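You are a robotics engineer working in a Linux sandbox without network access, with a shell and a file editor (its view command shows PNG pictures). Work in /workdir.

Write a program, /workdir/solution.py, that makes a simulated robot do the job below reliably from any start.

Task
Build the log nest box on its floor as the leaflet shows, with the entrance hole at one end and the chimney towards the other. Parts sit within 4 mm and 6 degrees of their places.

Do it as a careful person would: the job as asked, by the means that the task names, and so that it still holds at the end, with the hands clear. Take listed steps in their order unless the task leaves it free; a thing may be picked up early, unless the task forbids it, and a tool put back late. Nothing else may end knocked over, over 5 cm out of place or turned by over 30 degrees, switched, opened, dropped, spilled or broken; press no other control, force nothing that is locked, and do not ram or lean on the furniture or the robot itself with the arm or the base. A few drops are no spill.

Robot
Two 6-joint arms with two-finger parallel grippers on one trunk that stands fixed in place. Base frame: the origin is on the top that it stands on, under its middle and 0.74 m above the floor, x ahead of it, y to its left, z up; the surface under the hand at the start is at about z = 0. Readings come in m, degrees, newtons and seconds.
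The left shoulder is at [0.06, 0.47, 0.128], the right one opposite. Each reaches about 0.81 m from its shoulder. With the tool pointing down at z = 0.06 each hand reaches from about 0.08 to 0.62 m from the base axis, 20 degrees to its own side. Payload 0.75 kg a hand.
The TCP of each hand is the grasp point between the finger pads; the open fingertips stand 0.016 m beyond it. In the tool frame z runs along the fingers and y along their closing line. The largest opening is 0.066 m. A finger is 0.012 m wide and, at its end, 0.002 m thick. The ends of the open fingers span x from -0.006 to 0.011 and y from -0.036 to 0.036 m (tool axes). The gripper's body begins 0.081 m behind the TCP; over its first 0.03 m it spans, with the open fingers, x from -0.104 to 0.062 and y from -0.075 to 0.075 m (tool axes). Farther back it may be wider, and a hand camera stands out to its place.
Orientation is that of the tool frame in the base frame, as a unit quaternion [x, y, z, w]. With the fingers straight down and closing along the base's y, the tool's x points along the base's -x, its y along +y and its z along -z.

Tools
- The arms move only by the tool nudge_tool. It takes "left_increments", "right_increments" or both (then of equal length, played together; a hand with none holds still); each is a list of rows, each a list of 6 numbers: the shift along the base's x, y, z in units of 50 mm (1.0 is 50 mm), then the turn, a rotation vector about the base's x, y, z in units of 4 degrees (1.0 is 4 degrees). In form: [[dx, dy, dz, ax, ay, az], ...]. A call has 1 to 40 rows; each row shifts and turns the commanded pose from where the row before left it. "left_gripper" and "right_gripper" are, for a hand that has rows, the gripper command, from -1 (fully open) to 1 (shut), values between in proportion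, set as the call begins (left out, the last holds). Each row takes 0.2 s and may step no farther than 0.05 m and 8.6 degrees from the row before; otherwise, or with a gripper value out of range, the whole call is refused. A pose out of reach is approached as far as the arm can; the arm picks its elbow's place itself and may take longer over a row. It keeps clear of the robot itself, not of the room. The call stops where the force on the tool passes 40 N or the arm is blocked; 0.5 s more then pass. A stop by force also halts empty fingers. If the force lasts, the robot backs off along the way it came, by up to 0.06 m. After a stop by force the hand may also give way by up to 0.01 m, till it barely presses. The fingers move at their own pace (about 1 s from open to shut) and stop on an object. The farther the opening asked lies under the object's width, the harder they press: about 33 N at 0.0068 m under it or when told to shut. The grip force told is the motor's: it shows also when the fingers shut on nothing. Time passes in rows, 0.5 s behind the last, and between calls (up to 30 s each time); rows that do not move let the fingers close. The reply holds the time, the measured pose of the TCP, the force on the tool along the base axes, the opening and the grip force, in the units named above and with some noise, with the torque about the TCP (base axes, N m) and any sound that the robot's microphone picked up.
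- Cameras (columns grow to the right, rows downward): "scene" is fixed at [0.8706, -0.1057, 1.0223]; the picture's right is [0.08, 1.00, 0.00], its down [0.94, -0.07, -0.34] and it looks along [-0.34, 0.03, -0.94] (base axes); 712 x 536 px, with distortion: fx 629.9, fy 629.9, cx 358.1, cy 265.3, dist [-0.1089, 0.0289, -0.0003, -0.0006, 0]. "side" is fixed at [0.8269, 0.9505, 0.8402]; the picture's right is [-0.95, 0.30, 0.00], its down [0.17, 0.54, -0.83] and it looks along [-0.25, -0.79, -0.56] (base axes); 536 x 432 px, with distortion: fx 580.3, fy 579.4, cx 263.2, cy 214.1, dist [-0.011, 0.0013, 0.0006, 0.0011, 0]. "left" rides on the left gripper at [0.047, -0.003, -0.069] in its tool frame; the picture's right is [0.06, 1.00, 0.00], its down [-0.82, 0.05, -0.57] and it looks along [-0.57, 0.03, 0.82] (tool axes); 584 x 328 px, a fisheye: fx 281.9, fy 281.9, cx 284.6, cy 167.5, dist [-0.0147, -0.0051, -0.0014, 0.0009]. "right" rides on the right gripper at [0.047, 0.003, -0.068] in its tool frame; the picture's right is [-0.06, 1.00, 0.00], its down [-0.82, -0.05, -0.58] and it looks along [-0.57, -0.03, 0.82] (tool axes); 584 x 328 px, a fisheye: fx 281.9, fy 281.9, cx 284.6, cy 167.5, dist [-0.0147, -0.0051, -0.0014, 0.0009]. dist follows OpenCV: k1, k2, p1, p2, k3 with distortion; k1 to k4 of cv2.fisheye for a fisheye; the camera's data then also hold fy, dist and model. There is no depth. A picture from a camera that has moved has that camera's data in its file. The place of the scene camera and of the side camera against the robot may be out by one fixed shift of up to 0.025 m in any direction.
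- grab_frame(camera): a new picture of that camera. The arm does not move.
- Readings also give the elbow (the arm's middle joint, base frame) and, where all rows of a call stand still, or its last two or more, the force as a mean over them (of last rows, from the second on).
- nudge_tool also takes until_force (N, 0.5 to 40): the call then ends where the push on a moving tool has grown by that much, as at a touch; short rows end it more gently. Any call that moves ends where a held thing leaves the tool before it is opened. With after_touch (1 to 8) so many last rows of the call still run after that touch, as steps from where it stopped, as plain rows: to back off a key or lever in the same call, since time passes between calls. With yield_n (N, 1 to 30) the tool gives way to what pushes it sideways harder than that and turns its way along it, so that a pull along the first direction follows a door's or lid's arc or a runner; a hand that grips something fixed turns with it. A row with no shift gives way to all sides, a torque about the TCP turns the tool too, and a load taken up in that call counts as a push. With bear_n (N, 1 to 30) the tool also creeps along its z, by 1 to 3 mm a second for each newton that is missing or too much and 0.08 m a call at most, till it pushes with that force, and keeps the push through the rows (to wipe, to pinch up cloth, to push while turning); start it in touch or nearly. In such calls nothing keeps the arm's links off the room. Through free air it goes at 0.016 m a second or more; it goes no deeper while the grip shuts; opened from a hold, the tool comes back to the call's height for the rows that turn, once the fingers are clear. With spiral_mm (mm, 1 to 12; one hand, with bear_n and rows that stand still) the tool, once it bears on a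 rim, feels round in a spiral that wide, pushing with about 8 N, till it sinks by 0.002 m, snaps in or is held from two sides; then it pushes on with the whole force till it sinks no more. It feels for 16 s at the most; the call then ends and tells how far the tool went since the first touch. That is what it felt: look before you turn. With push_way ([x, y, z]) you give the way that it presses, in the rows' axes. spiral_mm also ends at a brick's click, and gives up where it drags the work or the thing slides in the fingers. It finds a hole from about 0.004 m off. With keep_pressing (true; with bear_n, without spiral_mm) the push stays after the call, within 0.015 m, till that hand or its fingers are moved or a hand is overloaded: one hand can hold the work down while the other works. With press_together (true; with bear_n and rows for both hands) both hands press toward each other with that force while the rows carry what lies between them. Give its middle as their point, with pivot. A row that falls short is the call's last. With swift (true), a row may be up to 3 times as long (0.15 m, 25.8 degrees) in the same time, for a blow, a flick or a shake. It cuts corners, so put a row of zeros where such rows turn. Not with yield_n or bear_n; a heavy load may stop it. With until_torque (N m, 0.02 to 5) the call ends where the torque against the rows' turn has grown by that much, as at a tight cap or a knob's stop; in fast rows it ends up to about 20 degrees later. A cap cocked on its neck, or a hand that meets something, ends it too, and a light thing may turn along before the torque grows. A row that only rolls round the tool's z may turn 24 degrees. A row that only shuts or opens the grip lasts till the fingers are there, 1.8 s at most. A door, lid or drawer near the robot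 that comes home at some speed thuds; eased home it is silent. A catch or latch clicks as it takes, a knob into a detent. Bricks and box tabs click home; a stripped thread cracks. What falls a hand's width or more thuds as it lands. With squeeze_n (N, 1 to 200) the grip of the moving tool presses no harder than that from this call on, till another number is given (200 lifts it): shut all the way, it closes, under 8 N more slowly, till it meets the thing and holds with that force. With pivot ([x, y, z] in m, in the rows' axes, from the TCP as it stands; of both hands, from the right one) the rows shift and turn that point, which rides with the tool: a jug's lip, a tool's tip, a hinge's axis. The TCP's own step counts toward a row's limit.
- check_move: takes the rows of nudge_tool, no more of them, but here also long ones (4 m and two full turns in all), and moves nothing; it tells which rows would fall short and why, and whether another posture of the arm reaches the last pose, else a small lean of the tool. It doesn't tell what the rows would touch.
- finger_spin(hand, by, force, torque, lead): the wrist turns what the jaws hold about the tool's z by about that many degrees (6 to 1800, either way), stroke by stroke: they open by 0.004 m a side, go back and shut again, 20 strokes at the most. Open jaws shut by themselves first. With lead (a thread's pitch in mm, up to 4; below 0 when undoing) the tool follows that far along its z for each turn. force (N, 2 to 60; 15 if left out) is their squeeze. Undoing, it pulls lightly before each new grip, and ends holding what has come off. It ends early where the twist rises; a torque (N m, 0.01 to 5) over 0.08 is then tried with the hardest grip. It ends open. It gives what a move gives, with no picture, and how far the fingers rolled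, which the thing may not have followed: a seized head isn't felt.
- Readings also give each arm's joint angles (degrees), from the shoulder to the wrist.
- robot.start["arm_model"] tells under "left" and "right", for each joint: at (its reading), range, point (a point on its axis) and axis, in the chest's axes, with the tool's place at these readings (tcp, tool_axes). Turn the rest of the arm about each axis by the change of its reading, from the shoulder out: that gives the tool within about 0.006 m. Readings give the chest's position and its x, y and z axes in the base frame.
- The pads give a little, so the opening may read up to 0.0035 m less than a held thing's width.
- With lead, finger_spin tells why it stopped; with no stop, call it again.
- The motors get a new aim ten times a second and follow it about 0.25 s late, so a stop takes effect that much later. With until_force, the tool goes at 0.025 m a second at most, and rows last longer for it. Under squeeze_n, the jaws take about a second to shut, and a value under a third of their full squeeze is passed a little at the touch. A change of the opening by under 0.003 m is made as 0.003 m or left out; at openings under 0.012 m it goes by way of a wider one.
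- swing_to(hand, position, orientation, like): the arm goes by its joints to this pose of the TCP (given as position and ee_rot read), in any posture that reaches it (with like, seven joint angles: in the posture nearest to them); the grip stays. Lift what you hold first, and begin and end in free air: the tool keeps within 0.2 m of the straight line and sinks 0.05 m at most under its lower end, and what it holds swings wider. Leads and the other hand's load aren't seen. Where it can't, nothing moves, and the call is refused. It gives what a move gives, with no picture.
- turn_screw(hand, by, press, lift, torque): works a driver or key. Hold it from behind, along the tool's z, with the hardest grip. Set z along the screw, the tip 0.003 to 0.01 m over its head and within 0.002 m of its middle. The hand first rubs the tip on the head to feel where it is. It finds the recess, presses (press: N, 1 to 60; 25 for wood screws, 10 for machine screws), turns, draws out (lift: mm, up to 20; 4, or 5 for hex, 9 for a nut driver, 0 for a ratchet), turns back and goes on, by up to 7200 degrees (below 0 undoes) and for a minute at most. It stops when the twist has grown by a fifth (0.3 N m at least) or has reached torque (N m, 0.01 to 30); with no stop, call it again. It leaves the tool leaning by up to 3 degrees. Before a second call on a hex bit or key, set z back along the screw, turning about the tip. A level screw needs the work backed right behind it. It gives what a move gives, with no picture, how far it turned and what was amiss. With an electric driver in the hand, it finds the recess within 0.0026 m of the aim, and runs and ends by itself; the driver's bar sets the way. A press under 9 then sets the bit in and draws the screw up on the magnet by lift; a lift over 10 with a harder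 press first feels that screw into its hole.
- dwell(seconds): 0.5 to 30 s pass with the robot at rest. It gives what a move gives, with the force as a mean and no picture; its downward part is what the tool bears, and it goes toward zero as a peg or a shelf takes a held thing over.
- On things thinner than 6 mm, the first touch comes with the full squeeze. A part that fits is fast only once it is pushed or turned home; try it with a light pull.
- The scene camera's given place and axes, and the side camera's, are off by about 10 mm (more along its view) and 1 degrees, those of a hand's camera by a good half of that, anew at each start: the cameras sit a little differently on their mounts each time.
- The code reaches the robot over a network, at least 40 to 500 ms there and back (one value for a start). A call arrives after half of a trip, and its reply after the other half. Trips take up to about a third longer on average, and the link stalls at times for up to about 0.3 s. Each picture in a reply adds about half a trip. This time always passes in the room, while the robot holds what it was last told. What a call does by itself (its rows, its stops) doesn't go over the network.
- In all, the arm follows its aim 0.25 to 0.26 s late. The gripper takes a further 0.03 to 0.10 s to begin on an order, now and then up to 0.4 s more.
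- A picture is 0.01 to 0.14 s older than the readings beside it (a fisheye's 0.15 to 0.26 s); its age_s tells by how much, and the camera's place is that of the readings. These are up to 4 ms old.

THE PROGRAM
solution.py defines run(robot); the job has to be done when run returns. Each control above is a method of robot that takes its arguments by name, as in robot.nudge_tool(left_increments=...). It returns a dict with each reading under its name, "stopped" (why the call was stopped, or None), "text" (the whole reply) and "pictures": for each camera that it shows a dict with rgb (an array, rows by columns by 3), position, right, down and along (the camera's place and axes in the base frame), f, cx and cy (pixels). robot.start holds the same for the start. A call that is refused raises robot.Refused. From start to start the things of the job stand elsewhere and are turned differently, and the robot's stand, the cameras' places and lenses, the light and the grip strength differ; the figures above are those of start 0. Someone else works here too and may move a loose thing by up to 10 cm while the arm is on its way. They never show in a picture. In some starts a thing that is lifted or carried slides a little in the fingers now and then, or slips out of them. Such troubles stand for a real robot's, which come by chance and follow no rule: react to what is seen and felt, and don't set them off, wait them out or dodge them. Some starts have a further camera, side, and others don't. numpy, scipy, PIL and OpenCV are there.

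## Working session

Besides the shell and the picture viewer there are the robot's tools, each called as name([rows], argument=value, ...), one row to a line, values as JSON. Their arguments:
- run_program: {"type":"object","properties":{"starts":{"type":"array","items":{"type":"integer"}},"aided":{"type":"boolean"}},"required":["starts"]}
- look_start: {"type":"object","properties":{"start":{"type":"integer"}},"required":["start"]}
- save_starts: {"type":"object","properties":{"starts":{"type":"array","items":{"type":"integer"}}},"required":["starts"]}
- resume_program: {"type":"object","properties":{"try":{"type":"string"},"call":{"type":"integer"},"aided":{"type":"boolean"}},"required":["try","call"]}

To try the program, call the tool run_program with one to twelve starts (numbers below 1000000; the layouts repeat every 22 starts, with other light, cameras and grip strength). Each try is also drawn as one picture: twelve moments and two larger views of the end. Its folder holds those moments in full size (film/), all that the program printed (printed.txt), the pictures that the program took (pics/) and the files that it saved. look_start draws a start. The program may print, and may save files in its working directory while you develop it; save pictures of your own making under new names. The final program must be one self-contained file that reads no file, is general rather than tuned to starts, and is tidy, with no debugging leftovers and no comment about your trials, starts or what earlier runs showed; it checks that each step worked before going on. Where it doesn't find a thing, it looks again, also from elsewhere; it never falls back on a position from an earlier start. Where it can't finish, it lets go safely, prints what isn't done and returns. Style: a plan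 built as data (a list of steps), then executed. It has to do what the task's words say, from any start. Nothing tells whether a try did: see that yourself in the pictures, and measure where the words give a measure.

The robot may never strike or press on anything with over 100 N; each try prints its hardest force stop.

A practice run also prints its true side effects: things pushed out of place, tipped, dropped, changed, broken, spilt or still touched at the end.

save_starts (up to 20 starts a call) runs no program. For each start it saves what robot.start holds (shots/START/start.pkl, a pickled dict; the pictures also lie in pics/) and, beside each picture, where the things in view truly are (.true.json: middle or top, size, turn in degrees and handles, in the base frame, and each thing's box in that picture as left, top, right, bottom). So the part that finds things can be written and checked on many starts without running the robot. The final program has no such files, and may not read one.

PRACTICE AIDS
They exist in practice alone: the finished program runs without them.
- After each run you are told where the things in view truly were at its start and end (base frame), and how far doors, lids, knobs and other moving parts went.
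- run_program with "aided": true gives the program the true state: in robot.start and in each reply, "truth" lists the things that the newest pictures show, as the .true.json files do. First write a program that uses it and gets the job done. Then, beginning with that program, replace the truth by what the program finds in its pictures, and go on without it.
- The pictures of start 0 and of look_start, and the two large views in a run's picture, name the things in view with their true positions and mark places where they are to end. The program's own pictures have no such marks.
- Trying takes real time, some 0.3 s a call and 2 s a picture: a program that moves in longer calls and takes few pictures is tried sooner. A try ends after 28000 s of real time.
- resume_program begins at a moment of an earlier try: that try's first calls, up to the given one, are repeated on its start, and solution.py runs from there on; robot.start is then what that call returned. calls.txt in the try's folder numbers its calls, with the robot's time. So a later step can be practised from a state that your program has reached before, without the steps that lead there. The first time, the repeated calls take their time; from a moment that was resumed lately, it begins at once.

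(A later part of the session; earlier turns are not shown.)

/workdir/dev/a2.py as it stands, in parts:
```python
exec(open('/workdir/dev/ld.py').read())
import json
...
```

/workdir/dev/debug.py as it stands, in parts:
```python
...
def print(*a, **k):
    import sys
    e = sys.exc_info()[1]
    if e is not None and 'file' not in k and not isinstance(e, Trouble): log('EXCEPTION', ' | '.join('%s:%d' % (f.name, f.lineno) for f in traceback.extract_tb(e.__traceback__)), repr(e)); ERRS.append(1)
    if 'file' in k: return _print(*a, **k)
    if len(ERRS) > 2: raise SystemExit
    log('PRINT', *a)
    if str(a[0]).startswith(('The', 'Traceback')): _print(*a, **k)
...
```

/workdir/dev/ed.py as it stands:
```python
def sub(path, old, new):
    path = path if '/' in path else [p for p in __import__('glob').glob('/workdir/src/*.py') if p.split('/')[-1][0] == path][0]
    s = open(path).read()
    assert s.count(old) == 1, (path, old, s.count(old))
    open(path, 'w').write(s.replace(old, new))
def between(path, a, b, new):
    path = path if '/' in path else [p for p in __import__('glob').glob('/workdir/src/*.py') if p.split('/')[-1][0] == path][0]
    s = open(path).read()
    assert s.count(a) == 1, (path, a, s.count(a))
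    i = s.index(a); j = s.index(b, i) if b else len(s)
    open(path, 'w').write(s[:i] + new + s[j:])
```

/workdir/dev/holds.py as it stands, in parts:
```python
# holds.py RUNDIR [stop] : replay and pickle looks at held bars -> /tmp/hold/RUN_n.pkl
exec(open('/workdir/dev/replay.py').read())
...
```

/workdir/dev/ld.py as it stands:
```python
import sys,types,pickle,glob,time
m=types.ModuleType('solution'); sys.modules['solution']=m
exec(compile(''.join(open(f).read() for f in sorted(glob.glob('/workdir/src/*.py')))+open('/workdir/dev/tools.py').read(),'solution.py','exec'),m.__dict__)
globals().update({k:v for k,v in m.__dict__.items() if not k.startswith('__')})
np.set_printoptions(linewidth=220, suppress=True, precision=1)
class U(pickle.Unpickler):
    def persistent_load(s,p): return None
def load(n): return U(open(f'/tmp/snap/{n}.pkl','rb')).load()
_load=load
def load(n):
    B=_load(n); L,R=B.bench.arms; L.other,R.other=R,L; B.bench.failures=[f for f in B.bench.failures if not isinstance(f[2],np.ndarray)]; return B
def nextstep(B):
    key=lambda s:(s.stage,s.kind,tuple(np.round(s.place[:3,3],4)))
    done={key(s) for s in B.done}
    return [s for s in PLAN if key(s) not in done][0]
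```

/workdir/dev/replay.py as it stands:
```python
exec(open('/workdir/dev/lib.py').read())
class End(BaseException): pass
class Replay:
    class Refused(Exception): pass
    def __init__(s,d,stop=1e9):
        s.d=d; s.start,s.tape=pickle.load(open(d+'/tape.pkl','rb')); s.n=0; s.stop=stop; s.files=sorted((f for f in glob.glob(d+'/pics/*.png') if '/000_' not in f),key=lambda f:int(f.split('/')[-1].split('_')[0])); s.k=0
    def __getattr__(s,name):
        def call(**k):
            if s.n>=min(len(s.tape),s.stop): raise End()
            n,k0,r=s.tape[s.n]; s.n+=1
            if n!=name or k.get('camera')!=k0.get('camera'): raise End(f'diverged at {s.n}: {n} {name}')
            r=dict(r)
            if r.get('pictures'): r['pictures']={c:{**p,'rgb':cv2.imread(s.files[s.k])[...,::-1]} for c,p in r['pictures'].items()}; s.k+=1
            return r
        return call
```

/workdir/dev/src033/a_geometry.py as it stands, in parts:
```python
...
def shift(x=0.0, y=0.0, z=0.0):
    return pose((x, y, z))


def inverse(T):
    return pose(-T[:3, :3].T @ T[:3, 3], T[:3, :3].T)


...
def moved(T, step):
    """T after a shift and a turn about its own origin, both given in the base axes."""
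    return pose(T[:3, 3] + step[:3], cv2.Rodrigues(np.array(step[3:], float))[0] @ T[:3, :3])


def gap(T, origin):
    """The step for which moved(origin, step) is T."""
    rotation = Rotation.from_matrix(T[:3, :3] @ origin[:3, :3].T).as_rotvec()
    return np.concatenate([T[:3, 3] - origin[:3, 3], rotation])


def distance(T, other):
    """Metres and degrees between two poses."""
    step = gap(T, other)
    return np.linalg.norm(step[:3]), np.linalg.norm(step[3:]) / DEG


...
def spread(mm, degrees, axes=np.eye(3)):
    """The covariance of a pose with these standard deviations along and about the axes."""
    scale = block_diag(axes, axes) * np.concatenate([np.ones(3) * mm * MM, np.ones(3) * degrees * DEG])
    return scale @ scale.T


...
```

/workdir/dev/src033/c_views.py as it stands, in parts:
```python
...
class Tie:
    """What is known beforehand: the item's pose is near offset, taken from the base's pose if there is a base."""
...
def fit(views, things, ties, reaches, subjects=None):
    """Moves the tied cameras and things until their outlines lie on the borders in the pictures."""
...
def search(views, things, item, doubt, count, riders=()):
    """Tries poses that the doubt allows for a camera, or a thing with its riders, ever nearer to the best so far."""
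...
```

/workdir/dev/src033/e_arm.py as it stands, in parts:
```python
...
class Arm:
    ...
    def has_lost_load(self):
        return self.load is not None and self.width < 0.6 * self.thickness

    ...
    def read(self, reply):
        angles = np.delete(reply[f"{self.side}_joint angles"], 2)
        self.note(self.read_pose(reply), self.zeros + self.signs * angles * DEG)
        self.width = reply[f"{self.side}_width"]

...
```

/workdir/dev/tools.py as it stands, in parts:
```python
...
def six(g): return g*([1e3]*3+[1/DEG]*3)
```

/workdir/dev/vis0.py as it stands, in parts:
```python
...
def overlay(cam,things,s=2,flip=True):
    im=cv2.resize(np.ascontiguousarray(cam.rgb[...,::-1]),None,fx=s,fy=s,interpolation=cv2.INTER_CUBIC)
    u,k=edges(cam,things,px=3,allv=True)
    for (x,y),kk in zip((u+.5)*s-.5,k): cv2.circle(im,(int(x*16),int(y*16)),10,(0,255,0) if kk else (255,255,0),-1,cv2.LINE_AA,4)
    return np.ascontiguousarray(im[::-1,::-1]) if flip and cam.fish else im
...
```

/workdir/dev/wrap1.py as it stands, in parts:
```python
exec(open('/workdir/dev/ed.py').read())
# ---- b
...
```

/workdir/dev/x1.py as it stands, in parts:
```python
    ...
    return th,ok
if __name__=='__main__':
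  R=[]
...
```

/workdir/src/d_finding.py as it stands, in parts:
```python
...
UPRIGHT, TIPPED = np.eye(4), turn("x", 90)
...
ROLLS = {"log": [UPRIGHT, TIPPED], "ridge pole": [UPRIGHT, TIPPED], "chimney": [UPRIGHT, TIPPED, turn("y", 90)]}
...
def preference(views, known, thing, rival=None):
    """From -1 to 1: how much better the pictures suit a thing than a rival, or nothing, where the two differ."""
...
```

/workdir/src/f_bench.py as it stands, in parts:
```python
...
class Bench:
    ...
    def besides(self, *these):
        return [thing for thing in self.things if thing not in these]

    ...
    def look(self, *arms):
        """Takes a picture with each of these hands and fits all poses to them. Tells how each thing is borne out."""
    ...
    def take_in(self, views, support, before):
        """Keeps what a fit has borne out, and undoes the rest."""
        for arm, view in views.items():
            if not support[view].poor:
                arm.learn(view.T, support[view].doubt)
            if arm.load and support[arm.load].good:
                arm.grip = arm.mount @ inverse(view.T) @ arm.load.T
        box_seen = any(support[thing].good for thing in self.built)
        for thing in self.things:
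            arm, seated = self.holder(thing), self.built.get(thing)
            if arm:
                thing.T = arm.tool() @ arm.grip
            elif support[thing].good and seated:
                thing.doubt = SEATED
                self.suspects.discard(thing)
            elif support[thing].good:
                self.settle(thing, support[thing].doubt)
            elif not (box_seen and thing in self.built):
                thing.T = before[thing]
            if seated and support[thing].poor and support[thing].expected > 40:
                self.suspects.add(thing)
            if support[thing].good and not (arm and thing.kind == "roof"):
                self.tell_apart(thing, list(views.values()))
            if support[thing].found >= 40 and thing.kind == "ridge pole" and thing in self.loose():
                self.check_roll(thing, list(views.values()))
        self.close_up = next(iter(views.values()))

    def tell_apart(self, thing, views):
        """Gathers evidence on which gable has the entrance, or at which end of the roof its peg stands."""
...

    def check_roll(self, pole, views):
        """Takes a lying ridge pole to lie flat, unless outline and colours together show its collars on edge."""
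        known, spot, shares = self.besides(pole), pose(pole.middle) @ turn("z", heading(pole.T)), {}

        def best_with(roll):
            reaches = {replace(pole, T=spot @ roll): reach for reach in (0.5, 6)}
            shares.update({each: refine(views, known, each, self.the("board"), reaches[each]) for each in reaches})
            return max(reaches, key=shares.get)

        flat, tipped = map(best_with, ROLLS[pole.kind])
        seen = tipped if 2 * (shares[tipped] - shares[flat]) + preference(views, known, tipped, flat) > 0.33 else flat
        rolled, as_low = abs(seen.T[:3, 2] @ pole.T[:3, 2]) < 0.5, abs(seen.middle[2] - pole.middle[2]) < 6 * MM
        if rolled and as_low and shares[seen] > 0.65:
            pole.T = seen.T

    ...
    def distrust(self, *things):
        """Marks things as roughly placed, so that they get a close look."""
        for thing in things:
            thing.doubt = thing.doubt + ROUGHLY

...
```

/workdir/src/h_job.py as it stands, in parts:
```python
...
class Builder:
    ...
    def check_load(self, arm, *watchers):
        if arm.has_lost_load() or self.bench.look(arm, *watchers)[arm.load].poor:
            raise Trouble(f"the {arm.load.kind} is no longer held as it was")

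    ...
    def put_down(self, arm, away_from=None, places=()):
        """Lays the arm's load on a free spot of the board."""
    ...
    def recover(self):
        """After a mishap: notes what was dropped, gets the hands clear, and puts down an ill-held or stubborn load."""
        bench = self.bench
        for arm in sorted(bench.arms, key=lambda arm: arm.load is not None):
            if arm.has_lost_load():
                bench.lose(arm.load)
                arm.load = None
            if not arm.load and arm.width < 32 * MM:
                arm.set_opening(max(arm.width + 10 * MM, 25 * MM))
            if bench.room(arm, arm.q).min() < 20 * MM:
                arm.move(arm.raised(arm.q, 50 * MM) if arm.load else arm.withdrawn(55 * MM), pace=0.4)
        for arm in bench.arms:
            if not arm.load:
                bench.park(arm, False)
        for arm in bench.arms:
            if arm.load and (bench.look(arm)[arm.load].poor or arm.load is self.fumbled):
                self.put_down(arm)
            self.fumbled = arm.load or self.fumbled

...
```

```bash
cd /workdir; export OMP_NUM_THREADS=1; cat /tmp/h1.txt /tmp/h2.txt | grep -E "^0|end"; cat > dev/a3.py <<'E'
exec(open('/workdir/dev/ld.py').read())
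def sq(grip):
    normal=max((sign*axis for axis in grip[:3,1:3].T for sign in (1,-1)),key=lambda a:a[1])
    T=moved(grip,[0,0,0,*np.cross(normal,(0,1,0))]); return shift(y=-T[1,3])@T
def judge(things,t,vs,tool):
    known=[x for x in things if x is not t]; sh=[]
    cands=[replace(t,T=tool@sq(inverse(tool)@t.T)@r) for r in ROLLS[t.kind]]
    for c in cands:
        doubt=spread((2,0.4,2),(1.5,3,1),tool[:3,:3])
        search(vs,known+[c],c,doubt,1200)
        sh.append(fit(vs,known+[c],[Tie(c,c.T,doubt)],(5,3,2),[c])[c])
    return [s.share for s in sh],[s.expected for s in sh],preference(vs,known,cands[1],cands[0]),cands
if __name__=='__main__':
  for f in sorted(glob.glob('/tmp/hold/'+sys.argv[1]+'*.pkl')):
    things,t,vs,tool,width,share,first=pickle.load(open(f,'rb'))
    t0=time.process_time(); s,n,p,c=judge(things,t,vs[:1],tool); dt=time.process_time()-t0
    side=abs((inverse(t.T)@tool)[2,1])>.6
    print(f.split('/')[-1][:-4],t.kind[:5],'F'*first+' '*(not first),'side' if side else '    ','w%.1f'%(width*1e3),'share %.2f'%share,'as %.2f rolled %.2f'%tuple(s),n,'pref %5.2f'%p,'E %5.2f'%(2*(s[1]-s[0])+p),'%.2fs'%dt,six(gap(c[0].T,t.T)))
E
timeout 550 python3 dev/a3.py 036_start200 > /tmp/a3_200.txt; awk 'NR<=28 || NR%4==0' /tmp/a3_200.txt | grep -v "share 0.9" | cut -c5-;  timeout 300 python3 dev/a3.py 036_start204 | grep -v "share 0.9" | cut -c5-
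```

```text
end 
036_start200 [76]
036_start204 [39]
end diverged at 5: grab_frame nudge_tool
023_start147 [0]
start200_0034 log F      w20.8 share 0.84 as 0.84 rolled 0.48 [89, 119] pref -0.68 E -1.39 0.22s [-0.4 -0.2  0.1 -2.8 -0.2 -0.1]
start200_0070 log F      w20.8 share 0.78 as 0.77 rolled 0.77 [165, 178] pref -0.21 E -0.22 0.21s [-0.   0.   0.   0.1  0.6  0. ]
start200_0075 log        w20.8 share 0.79 as 0.74 rolled 0.72 [171, 183] pref -0.21 E -0.25 0.28s [-0.  -0.   0.1 -0.3 -0.1 -0. ]
start200_0083 log        w20.8 share 0.84 as 0.81 rolled 0.75 [127, 142] pref -0.23 E -0.34 0.31s [-0.1 -0.1  0.1 -0.4 -0.  -0. ]
start200_0152 log F side w22.0 share 0.85 as 0.81 rolled 0.87 [166, 155] pref -0.10 E  0.01 0.18s [-0.1 -0.2 -0.  -0.1 -0.3 -0.2]
start200_0155 log   side w22.0 share 0.82 as 0.87 rolled 0.71 [149, 91] pref -0.23 E -0.56 0.22s [-0.1 -0.1 -0.  -1.3 -1.3  0.1]
start200_0159 log   side w22.0 share 0.82 as 0.83 rolled 0.83 [155, 145] pref  0.07 E  0.07 0.19s [-0.5 -0.1 -0.7 -1.8 -0.5  0.4]
start200_0163 log   side w22.0 share 0.85 as 0.82 rolled 0.86 [112, 95] pref -0.03 E  0.03 0.18s [-0.1 -0.3  0.3 -2.1 -1.1  0.1]
start200_0245 log        w20.8 share 0.84 as 0.88 rolled 0.58 [126, 156] pref -0.50 E -1.10 0.25s [-0.7 -0.   0.  -0.3 -0.1  0. ]
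start200_0249 log        w20.8 share 0.85 as 0.87 rolled 0.68 [125, 143] pref -0.49 E -0.86 0.24s [-0.4  0.   0.   0.2 -0.  -0. ]
start200_0392 log F      w20.8 share 0.89 as 0.88 rolled 0.78 [158, 182] pref -0.37 E -0.58 0.19s [ 0.  -0.  -0.   0.  -0.4  0. ]
start200_0472 log F      w22.0 share 0.71 as 0.71 rolled 0.67 [183, 205] pref  0.34 E  0.24 0.19s [ -1.1   1.6   3.3 -15.4   0.7  -1.3]
start200_0477 log        w22.0 share 0.68 as 0.67 rolled 0.58 [127, 156] pref  0.29 E  0.12 0.27s [ -1.5  -1.    4.3  -0.6 -15.1  -0.6]
start200_0481 log        w22.0 share 0.70 as 0.65 rolled 0.72 [93, 119] pref  0.26 E  0.40 0.27s [  0.3   0.4   1.7   1.6 -17.4   1. ]
start200_0485 log        w22.0 share 0.66 as 0.61 rolled 0.75 [83, 116] pref  0.23 E  0.51 0.27s [ -1.   -0.3   3.7   0.2 -16.    0.2]
start200_0506 log        w22.0 share 0.67 as 0.65 rolled 0.69 [83, 106] pref  0.27 E  0.37 0.24s [ -0.4   0.2   2.4   1.3 -13.3   0.5]
start200_0511 log        w22.0 share 0.66 as 0.66 rolled 0.77 [98, 109] pref  0.31 E  0.54 0.27s [ -1.2  -0.6   4.3  -0.2 -10.3  -0.3]
start200_0515 log        w22.0 share 0.66 as 0.64 rolled 0.77 [76, 97] pref  0.26 E  0.52 0.28s [ -0.2   0.4   2.2   1.8 -12.2   0.9]
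start200_0536 log        w22.0 share 0.66 as 0.51 rolled 0.70 [88, 101] pref  0.25 E  0.62 0.27s [-0.6 -1.8  2.8 -5.  -9.6 -2. ]
start200_0540 log        w22.0 share 0.64 as 0.60 rolled 0.80 [80, 86] pref  0.21 E  0.61 0.27s [ -0.4  -0.3   0.9  -1.1 -10.7   0.2]
start200_0561 log        w22.0 share 0.74 as 0.66 rolled 0.66 [98, 98] pref  0.17 E  0.17 0.28s [ -0.7  -0.4   3.   -0.5 -10.7  -0.3]
start200_0566 log        w22.0 share 0.66 as 0.71 rolled 0.80 [80, 94] pref  0.19 E  0.37 0.27s [-0.6 -0.1  2.5  0.2 -9.3  0.1]
start200_0602 log        w22.0 share 0.67 as 0.66 rolled 0.68 [105, 122] pref  0.35 E  0.38 0.28s [ -1.4  -0.4   4.5   0.1 -11.6  -0.9]
start200_0636 log        w22.0 share 0.73 as 0.67 rolled 0.85 [85, 77] pref  0.13 E  0.49 0.25s [ -0.6   0.2   2.1   0.4 -11.7   0.6]
start200_0686 log        w22.0 share 0.73 as 0.68 rolled 0.75 [69, 75] pref  0.11 E  0.26 0.25s [-0.3 -0.5  2.2 -3.6 -8.8 -1.3]
start200_0718 log        w22.0 share 0.65 as 0.63 rolled 0.63 [160, 203] pref  0.45 E  0.45 0.18s [-0.  -0.8 -0.2 -7.3  0.1 -0.6]
start200_0776 log        w22.0 share 0.72 as 0.65 rolled 0.73 [128, 155] pref  0.37 E  0.51 0.24s [ 0.2  2.4 -0.  -0.4 -2.  -0. ]
start200_0827 log        w22.0 share 0.72 as 0.71 rolled 0.79 [122, 150] pref  0.33 E  0.49 0.23s [ 0.1  3.1 -0.1 -0.5 -1.5  0. ]
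start200_0860 log        w22.0 share 0.70 as 0.66 rolled 0.82 [117, 145] pref  0.28 E  0.61 0.21s [ 0.1  3.1 -0.3 -0.5 -1.1  0. ]
start200_0896 log        w22.0 share 0.66 as 0.65 rolled 0.78 [115, 142] pref  0.27 E  0.54 0.22s [-0.   4.4  1.1 -0.1 -0.1  0.2]
start200_0930 log        w22.0 share 0.76 as 0.65 rolled 0.80 [117, 142] pref  0.30 E  0.61 0.24s [ 0.2  2.8 -0.1 -0.3 -1.9  0. ]
start200_0980 log        w22.0 share 0.72 as 0.66 rolled 0.75 [123, 153] pref  0.37 E  0.56 0.20s [ 0.1  3.4  0.2 -0.7 -1.8  0. ]
start200_1024 log        w22.0 share 0.73 as 0.75 rolled 0.76 [155, 178] pref  0.50 E  0.52 0.17s [ 5.2  2.7 -0.1 -2.  -0.1 -0.2]
start200_1059 log        w22.0 share 0.71 as 0.61 rolled 0.86 [125, 139] pref  0.35 E  0.86 0.23s [ 0.   3.4  0.6 -1.  -1.7 -0.1]
start204_0036 log F      w21.1 share 0.86 as 0.88 rolled 0.86 [123, 116] pref -0.04 E -0.07 0.25s [-0.1  0.1  0.1 -0.1  0.1  0. ]
start204_0097 log F      w20.8 share 0.82 as 0.82 rolled 0.75 [158, 157] pref -0.35 E -0.47 0.23s [ 0.  0. -0.  0. -0. -0.]
start204_0102 log        w20.8 share 0.67 as 0.88 rolled 0.91 [160, 157] pref -0.26 E -0.21 0.26s [ 0.   0.  -0.1 -0.  -0.4 -0. ]
start204_0109 log        w21.1 share 0.75 as 0.85 rolled 0.80 [137, 135] pref  0.01 E -0.08 0.28s [ 0.   0.1  0.   0.1 -0.3 -0. ]
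start204_0117 log        w21.1 share 0.57 as 0.75 rolled 0.88 [144, 147] pref  0.28 E  0.55 0.24s [ 0.1  0.6  1.1 -1.8  1.5  0. ]
start204_0138 log        w21.1 share 0.16 as 0.22 rolled 0.18 [156, 171] pref -0.02 E -0.08 0.26s [ 0.6 -0.4 -3.6  7.1 -1.4 -1.3]
start204_0142 log        w21.1 share 0.13 as 0.20 rolled 0.15 [178, 186] pref  0.09 E -0.00 0.22s [ 0.2 -3.5 -3.   6.6 -0.8 -0.5]
start204_0144 log        w21.1 share 0.10 as 0.15 rolled 0.80 [183, 48] pref  0.20 E  1.51 0.16s [-3.6 -1.4 -0.6  3.  -8.7  0.6]
start204_0239 log F      w25.0 share 0.86 as 0.86 rolled 0.66 [142, 172] pref -0.54 E -0.95 0.18s [-0.1 -0.1  0.1 -0.5 -1.   0.1]
start204_0244 log        w24.3 share 0.84 as 0.92 rolled 0.73 [151, 166] pref -0.39 E -0.75 0.22s [ 0.1 -1.  -0.2 -0.1 -0.4 -0. ]
start204_0249 log        w24.3 share 0.81 as 0.85 rolled 0.69 [140, 158] pref -0.37 E -0.67 0.25s [-0.5  1.3 -0.1 -0.3  5.   0. ]
start204_0258 log        w24.3 share 0.83 as 0.84 rolled 0.68 [140, 159] pref -0.42 E -0.74 0.24s [-0.8  0.6 -0.2  0.2  8.2 -0.1]
start204_0512 log F      w20.8 share 0.72 as 0.67 rolled 0.70 [97, 111] pref -0.16 E -0.10 0.19s [ 0.4 -0.1 -1.8  1.5  0.3  0.2]
start204_0517 log        w20.8 share 0.77 as 0.71 rolled 0.75 [136, 148] pref  0.11 E  0.18 0.22s [ 0.1  0.1  0.1 -0.1  0.   0.1]
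start204_0522 log        w20.8 share 0.71 as 0.80 rolled 0.86 [92, 105] pref  0.28 E  0.40 0.23s [-0.1  0.5 -0.9  1.  -0.9 -0.1]
start204_0526 log        w20.8 share 0.69 as 0.81 rolled 0.87 [72, 83] pref -0.03 E  0.09 0.24s [-0.5 -0.  -0.2  0.2 -0.4 -0.3]
start204_0768 log        w20.8 share 0.83 as 0.90 rolled 0.65 [125, 139] pref -0.61 E -1.10 0.20s [-0.7 -0.1 -0.1 -0.3 -0.  -0. ]
start204_0860 ridge F      w15.0 share 0.61 as 0.64 rolled 0.68 [116, 99] pref -0.19 E -0.11 0.15s [-0.1 -0.2  0.1 -0.2 -0.  -0.1]
start204_0863 ridge        w15.0 share 0.71 as 0.37 rolled 0.61 [109, 47] pref -0.06 E  0.42 0.13s [-0.8  2.9  1.   1.2  0.1 -2.4]
start204_0867 ridge        w15.0 share 0.84 as 0.63 rolled 0.63 [122, 33] pref -0.12 E -0.12 0.13s [ 0.6 -2.2  0.3 -2.2  0.5 -1.8]
start204_0871 ridge        w15.0 share 0.80 as 0.42 rolled 0.42 [104, 130] pref  0.04 E  0.04 0.15s [-1.8  3.5  1.7  0.6  1.3 -2.8]
start204_0884 ridge        w15.0 share 0.82 as 0.97 rolled 0.90 [141, 134] pref -0.30 E -0.44 0.18s [ 1.2 -0.5  2.8 -1.1 -1.4 -0.3]
start204_0888 ridge        w15.0 share 0.83 as 0.95 rolled 0.89 [79, 122] pref -0.25 E -0.38 0.17s [ 1.2 -0.5  1.9 -2.6 -0.8 -0.4]
start204_0893 ridge        w15.0 share 0.69 as 0.81 rolled 0.87 [109, 132] pref -0.27 E -0.16 0.17s [-3.1 -0.4 -1.9 -7.6 -1.6 -0.6]
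start204_0897 ridge        w15.0 share 0.75 as 0.96 rolled 0.87 [128, 100] pref -0.28 E -0.46 0.17s [ 1.5 -0.7  2.7 -3.2 -1.5 -0.3]
start204_0901 ridge        w15.0 share 0.74 as 0.96 rolled 0.82 [124, 102] pref -0.29 E -0.58 0.18s [ 1.4 -0.6  2.6 -2.9 -1.5 -0.3]
```

```bash
cd /workdir; export OMP_NUM_THREADS=1; cat > dev/a4.py <<'E'
__name__='x'
exec(open('/workdir/dev/a3.py').read())
ims=[]
for n in sys.argv[1:]:
    things,t,vs,tool,width,share,first=pickle.load(open(f'/tmp/hold/{n}.pkl','rb'))
    s,_,p,c=judge(things,t,vs[:1],tool); known=[x for x in things if x is not t]
    row=[cv2.resize(overlay(vs[0],known+[x],1.)[::-1,::-1][:,130:450],None,fx=1.4,fy=1.4,interpolation=cv2.INTER_CUBIC) for x in c]
    cv2.putText(row[0],n[4:],(5,20),0,.6,(0,255,255),2); ims.append(np.hstack(row))
cv2.imwrite('v/a.png',np.vstack([np.hstack(ims[i:i+2]) for i in range(0,len(ims),2)]))
E
python3 dev/a4.py 036_start200_0472 036_start200_0776 036_start204_0512 036_start204_0522 036_start200_0070 036_start200_0152
```

```text
(no output)
```

View /workdir/v/a.png

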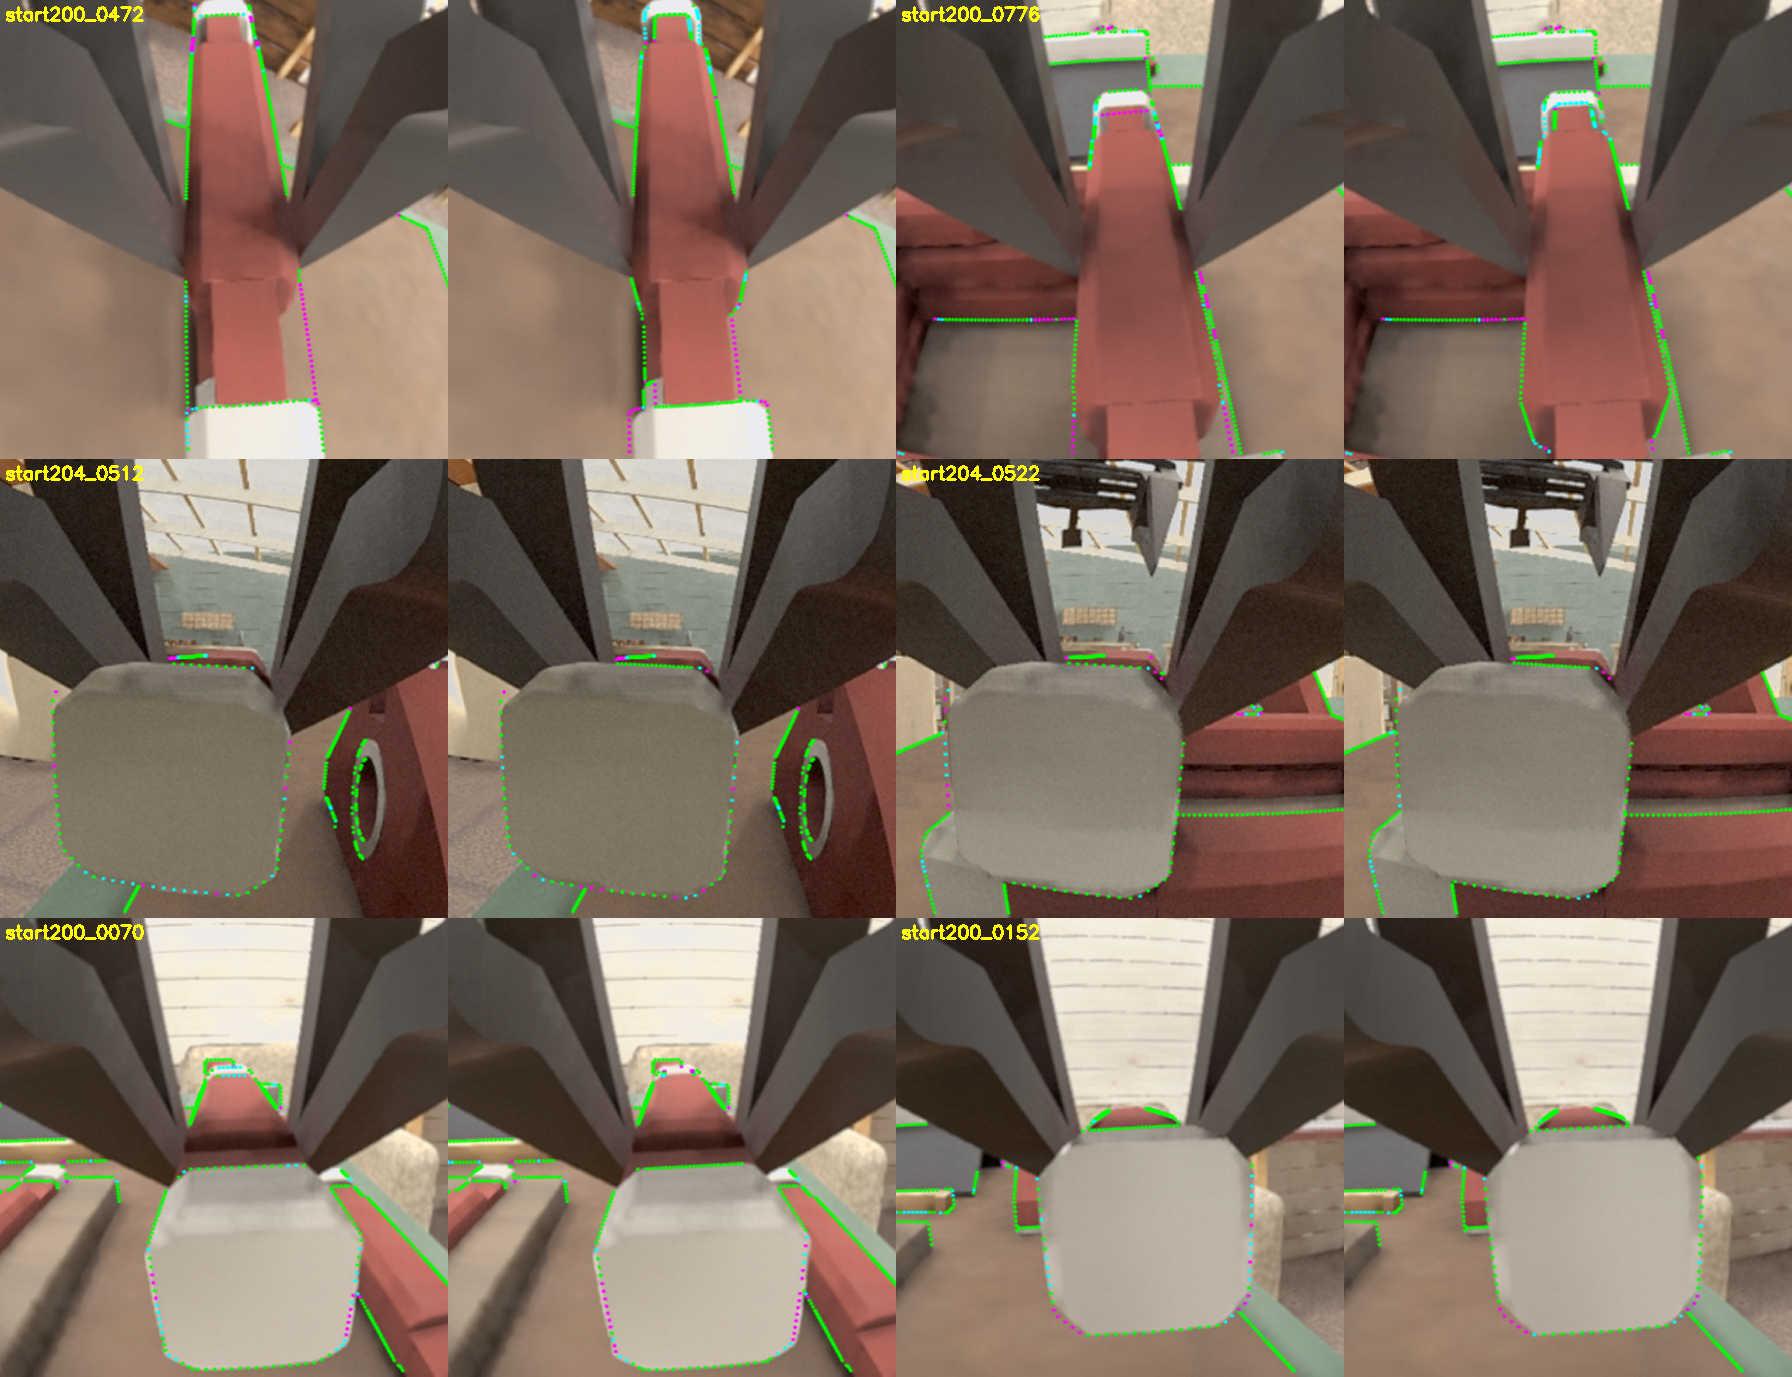

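```bash
cd /workdir; export OMP_NUM_THREADS=1; cat /tmp/h1.txt /tmp/h2.txt | grep -E "^0|end"; cat > dev/a5.py <<'E'
exec(open('/workdir/dev/ld.py').read())
import collections
rows=collections.defaultdict(list)
for f in sorted(glob.glob('/tmp/hold/*.pkl')):
    things,t,vs,tool,width,share,first=pickle.load(open(f,'rb'))
    known=[x for x in things if x is not t]; r=replace(t,T=t.T@TIPPED); name=f.split('/')[-1][:-4]; n=int(name[-4:])
    rolled=name.startswith('036_start200') and (472<=n<725 or n>759)
    rows[t.kind,rolled].append((preference(vs[:1],known,r,t),preference(vs,known,r,t),share,name))
for k,v in rows.items():
    a=np.array([x[:2] for x in v]); print(k,len(v),'own',np.percentile(a[:,0],[0,5,25,50,75,95,100]).round(2).tolist(),'all',np.percentile(a[:,1],[0,5,25,50,75,95,100]).round(2).tolist())
    v.sort(key=lambda x:x[0]*(1 if k[1] else -1))
    print('   ',[('%.2f %.2f s%.2f %s'%x) for x in v[:10]])
print([('%.2f %s'%(x[0],x[3][-4:])) for x in sorted(rows['log',True],key=lambda x:x[3])[:16]])
E
timeout 550 python3 dev/a5.py
```

```text
end 
036_start200 [76]
036_start204 [39]
end diverged at 5: grab_frame nudge_tool
023_start147 [0]
('log', False) 97 own [-0.76, -0.7, -0.57, -0.46, -0.26, 0.05, 0.14] all [-0.76, -0.69, -0.56, -0.42, -0.2, 0.01, 0.09]
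    ['0.14 0.09 s0.16 036_start204_0138', '0.08 -0.65 s0.82 036_start200_0159', '0.08 0.08 s0.13 036_start204_0142', '0.07 0.07 s0.81 036_start201_0363', '0.05 -0.10 s0.71 036_start204_0522', '0.05 -0.70 s0.85 036_start200_0163', '0.02 0.02 s0.72 036_start204_0512', '0.01 -0.15 s0.57 036_start204_0117', '0.01 -0.11 s0.77 036_start204_0517', '0.00 0.00 s0.74 036_start201_0367']
('log', True) 58 own [0.07, 0.11, 0.17, 0.27, 0.31, 0.38, 0.49] all [0.11, 0.15, 0.19, 0.23, 0.28, 0.38, 0.49]
    ['0.07 0.14 s0.76 036_start200_0694', '0.10 0.16 s0.69 036_start200_0690', '0.11 0.17 s0.68 036_start200_0606', '0.11 0.11 s0.53 036_start200_0665', '0.12 0.17 s0.73 036_start200_0636', '0.12 0.18 s0.64 036_start200_0540', '0.13 0.18 s0.63 036_start200_0570', '0.13 0.18 s0.66 036_start200_0566', '0.13 0.13 s0.70 036_start200_0481', '0.14 0.19 s0.63 036_start200_0610']
('ridge pole', False) 27 own [-0.45, -0.43, -0.32, -0.14, -0.09, 0.0, 0.0] all [-0.35, -0.34, -0.32, -0.14, -0.08, -0.0, 0.03]
    ['0.00 0.00 s0.93 036_start201_0724', '0.00 -0.11 s0.89 036_start201_0731', '0.00 -0.06 s0.93 036_start201_0735', '0.00 0.03 s0.87 036_start201_0760', '0.00 -0.00 s0.95 036_start201_0764', '-0.01 -0.06 s0.90 036_start201_0768', '-0.08 -0.04 s0.89 036_start201_0755', '-0.10 -0.08 s0.87 036_start201_0739', '-0.10 -0.09 s0.92 036_start201_0743', '-0.11 -0.11 s0.90 036_start201_0705']
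['0.25 0472', '0.23 0477', '0.13 0481', '0.22 0485', '0.16 0506', '0.23 0511', '0.14 0515', '0.15 0536', '0.12 0540', '0.15 0561', '0.13 0566', '0.13 0570', '0.19 0574', '0.28 0596', '0.23 0602', '0.11 0606']
```

```bash
cd /workdir; export OMP_NUM_THREADS=1; python3 - <<'E'
exec(open('/workdir/dev/ed.py').read())
sub('f', '''            if support[thing].good and not (arm and thing.kind == "roof"):
                self.tell_apart(thing, list(views.values()))
''', '''            if support[thing].good and not (arm and thing.kind == "roof"):
                self.tell_apart(thing, list(views.values()))
            if support[thing].good and arm and thing.kind in ("log", "ridge pole"):
                self.check_hold(arm, list(views.values()))
''')
sub('f', '''    def check_roll(self, pole, views):''', '''    def check_hold(self, arm, views):
        """Notices by its notches or collars that a bar has come to lie on its side between the pads."""
        rolled = replace(arm.load, T=arm.load.T @ TIPPED)
        if preference(views, self.besides(arm.load), rolled, arm.load) > 0.17:
            arm.load.T, arm.grip = rolled.T, arm.grip @ TIPPED

    def check_roll(self, pole, views):''')
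sub('h', '''        if arm.has_lost_load() or self.bench.look(arm, *watchers)[arm.load].poor:
''', '''        grip = arm.grip
        if arm.has_lost_load() or self.bench.look(arm, *watchers)[arm.load].poor or distance(arm.grip, grip)[1] > 45:
''')
sub('h', '''            if arm.load and (bench.look(arm)[arm.load].poor or arm.load is self.fumbled):
                self.put_down(arm)
''', '''            load = arm.load
            if load and (bench.look(arm)[load].poor or load is self.fumbled):
                self.put_down(arm)
                bench.distrust(load)
''')
E
sleep 500; cat /tmp/h1.txt /tmp/h2.txt | grep -E "^0|end"
```

```text
end 
036_start200 [76]
036_start201 [55]
end diverged at 5: grab_frame nudge_tool
020_start117 [0]
end diverged at 5: grab_frame nudge_tool
021_start136 [0]
029_start160 [71]
036_start204 [39]
end diverged at 5: grab_frame nudge_tool
023_start147 [0]
036_start209 [20]
030_start158 [27]
```

```bash
cd /workdir; export OMP_NUM_THREADS=1; timeout 550 python3 dev/a5.py; grep -E "ROLL|FLIP|PRINT|STEP 9" runs/029_start160/log.txt | grep -v "ROLL.*[0-9] *$" | cut -c1-150 | head -30
```

```text
('log', False) 163 own [-0.81, -0.72, -0.6, -0.5, -0.31, 0.01, 0.14] all [-0.81, -0.71, -0.58, -0.49, -0.3, -0.04, 0.09]
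    ['0.14 0.09 s0.16 036_start204_0138', '0.08 -0.65 s0.82 036_start200_0159', '0.08 0.08 s0.13 036_start204_0142', '0.07 0.07 s0.81 036_start201_0363', '0.05 -0.10 s0.71 036_start204_0522', '0.05 -0.70 s0.85 036_start200_0163', '0.02 0.02 s0.72 036_start204_0512', '0.02 -0.08 s0.77 029_start160_0306', '0.01 -0.15 s0.57 036_start204_0117', '0.01 -0.11 s0.77 036_start204_0517']
('ridge pole', False) 123 own [-0.45, -0.4, -0.2, -0.06, 0.0, 0.17, 0.3] all [-0.4, -0.38, -0.29, -0.14, -0.02, 0.13, 0.3]
    ['0.30 0.30 s0.80 029_start160_0686', '0.24 0.06 s0.57 029_start160_0658', '0.23 0.23 s0.82 029_start160_0670', '0.18 0.05 s0.60 029_start160_0680', '0.18 0.03 s0.65 029_start160_0666', '0.17 0.04 s0.62 029_start160_0662', '0.17 0.17 s0.84 029_start160_0684', '0.16 0.04 s0.56 029_start160_0676', '0.15 0.03 s0.54 029_start160_0631', '0.14 0.14 s0.86 029_start160_0653']
('log', True) 58 own [0.07, 0.11, 0.17, 0.27, 0.31, 0.38, 0.49] all [0.11, 0.15, 0.19, 0.23, 0.28, 0.38, 0.49]
    ['0.07 0.14 s0.76 036_start200_0694', '0.10 0.16 s0.69 036_start200_0690', '0.11 0.17 s0.68 036_start200_0606', '0.11 0.11 s0.53 036_start200_0665', '0.12 0.17 s0.73 036_start200_0636', '0.12 0.18 s0.64 036_start200_0540', '0.13 0.18 s0.63 036_start200_0570', '0.13 0.18 s0.66 036_start200_0566', '0.13 0.13 s0.70 036_start200_0481', '0.14 0.19 s0.63 036_start200_0610']
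['0.25 0472', '0.23 0477', '0.13 0481', '0.22 0485', '0.16 0506', '0.23 0511', '0.14 0515', '0.15 0536', '0.12 0540', '0.15 0561', '0.13 0566', '0.13 0570', '0.19 0574', '0.28 0596', '0.23 0602', '0.11 0606']
[13 54s] evidence entrance gable {'gable': 0.34, 'roof': 0.51} FLIP
[251 405s] PRINT Stage 5: the log is not where it was.
[484 697s] === STEP 9 ridge pole [  0.    0.  157.5]
[524 764s] === STEP 9 ridge pole [  0.    0.  157.5]
[526 767s] ROLL flat 0.43 0.70 rival 0.24 FLIP
[526 767s] PRINT Stage 9: the ridge pole is not where it was.
[528 772s] === STEP 9 ridge pole [  0.    0.  157.5]
[562 846s] ROLL flat 0.95 0.94 rival 0.14 FLIP
[563 846s] === STEP 9 ridge pole [  0.    0.  157.5]
[639 961s] === STEP 9 ridge pole [  0.    0.  157.5]
[666 1003s] PRINT Stage 9: the ridge pole is no longer held as it was.
[671 1012s] === STEP 9 ridge pole [  0.    0.  157.5]
[680 1025s] PRINT Stage 9: the ridge pole is no longer held as it was.
[693 1049s] === STEP 9 ridge pole [  0.    0.  157.5]
[698 1056s] PRINT Stage 9: the ridge pole is not where it was.
[701 1062s] === STEP 9 ridge pole [  0.    0.  157.5]
[705 1068s] ROLL flat 0.41 0.75 rival 0.16 FLIP
[705 1068s] PRINT Stage 9: the ridge pole is not where it was.
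[708 1075s] === STEP 9 ridge pole [  0.    0.  157.5]
[891 1382s] PRINT The nest box is built. No part is seen more than 3.6 mm beside its place.
```

```bash
cd /workdir; pkill -f holds.py; ls; ls src dev | head -150; wc -l src/*
```

```text
__pycache__
dev
pics
runs
shots
solution.py
src
start0
v
dev:
a1.py
a2.py
a3.py
a4.py
a5.py
ba.py
base0.py
base1.py
cams0.pkl
cams5.pkl
cmp.py
debug.py
dims.py
ed.py
ends.py
f.sh
fake.py
fing.pkl
fing2.pkl
fs.py
holds.py
kin0.py
last.py
ld.py
lib.py
lin.py
lin2.py
lin3.py
links.py
mk.sh
mont.py
neither.py
ov.py
p1.py
p2.py
p3.py
p4.py
peg.py
peg2.py
pine.py
raw.py
replay.py
rolls.py
rp.py
sh2.py
shape.pkl
show.py
snap.py
sol_019.py
sol_021.py
solution_debug_023.py
solution_final_024.py
solution_final_027.py
solution_final_031.py
solution_final_033.py
src022
src024
src027
src031
src033
startcams.pkl
stats.py
t1.py
t10.py
t11.py
t12.py
t13.py
t14.py
t2.py
t3.py
t4.py
t5.py
t6.py
t7.py
t8.py
t9.py
tints.py
tools.py
tr.sh
u1.py
u2.py
u3.py
u4.py
u5.py
u6.py
u7.py
u8.py
u9.py
up.py
v1.py
v2.py
v3.py
v4.py
v5.py
v6.py
v7.py
v8.py
v9.py
vis0.py
w1.py
w2.py
w3.py
w4.py
w5.py
w6.py
weak.py
wrap1.py
wrap_drag.py
wrap_dup.py
wrap_hook.py
wrap_roll.py
wrap_tip.py
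x1.py
x2.py
x3.py
x4.py
y1.py
y2.py
y3.py
y4.py
y5.py
y6.py
y7.py
z1.py
z2.py
z3.py
z4.py
z5.py
z6.py
z7.py
z8.py
z9.py

src:
a_geometry.py
b_shapes.py
c_views.py
d_finding.py
e_arm.py
f_bench.py
g_routes.py
h_job.py
    94 src/a_geometry.py
   201 src/b_shapes.py
   285 src/c_views.py
   283 src/d_finding.py
   304 src/e_arm.py
   444 src/f_bench.py
   288 src/g_routes.py
   489 src/h_job.py
  2388 total
```

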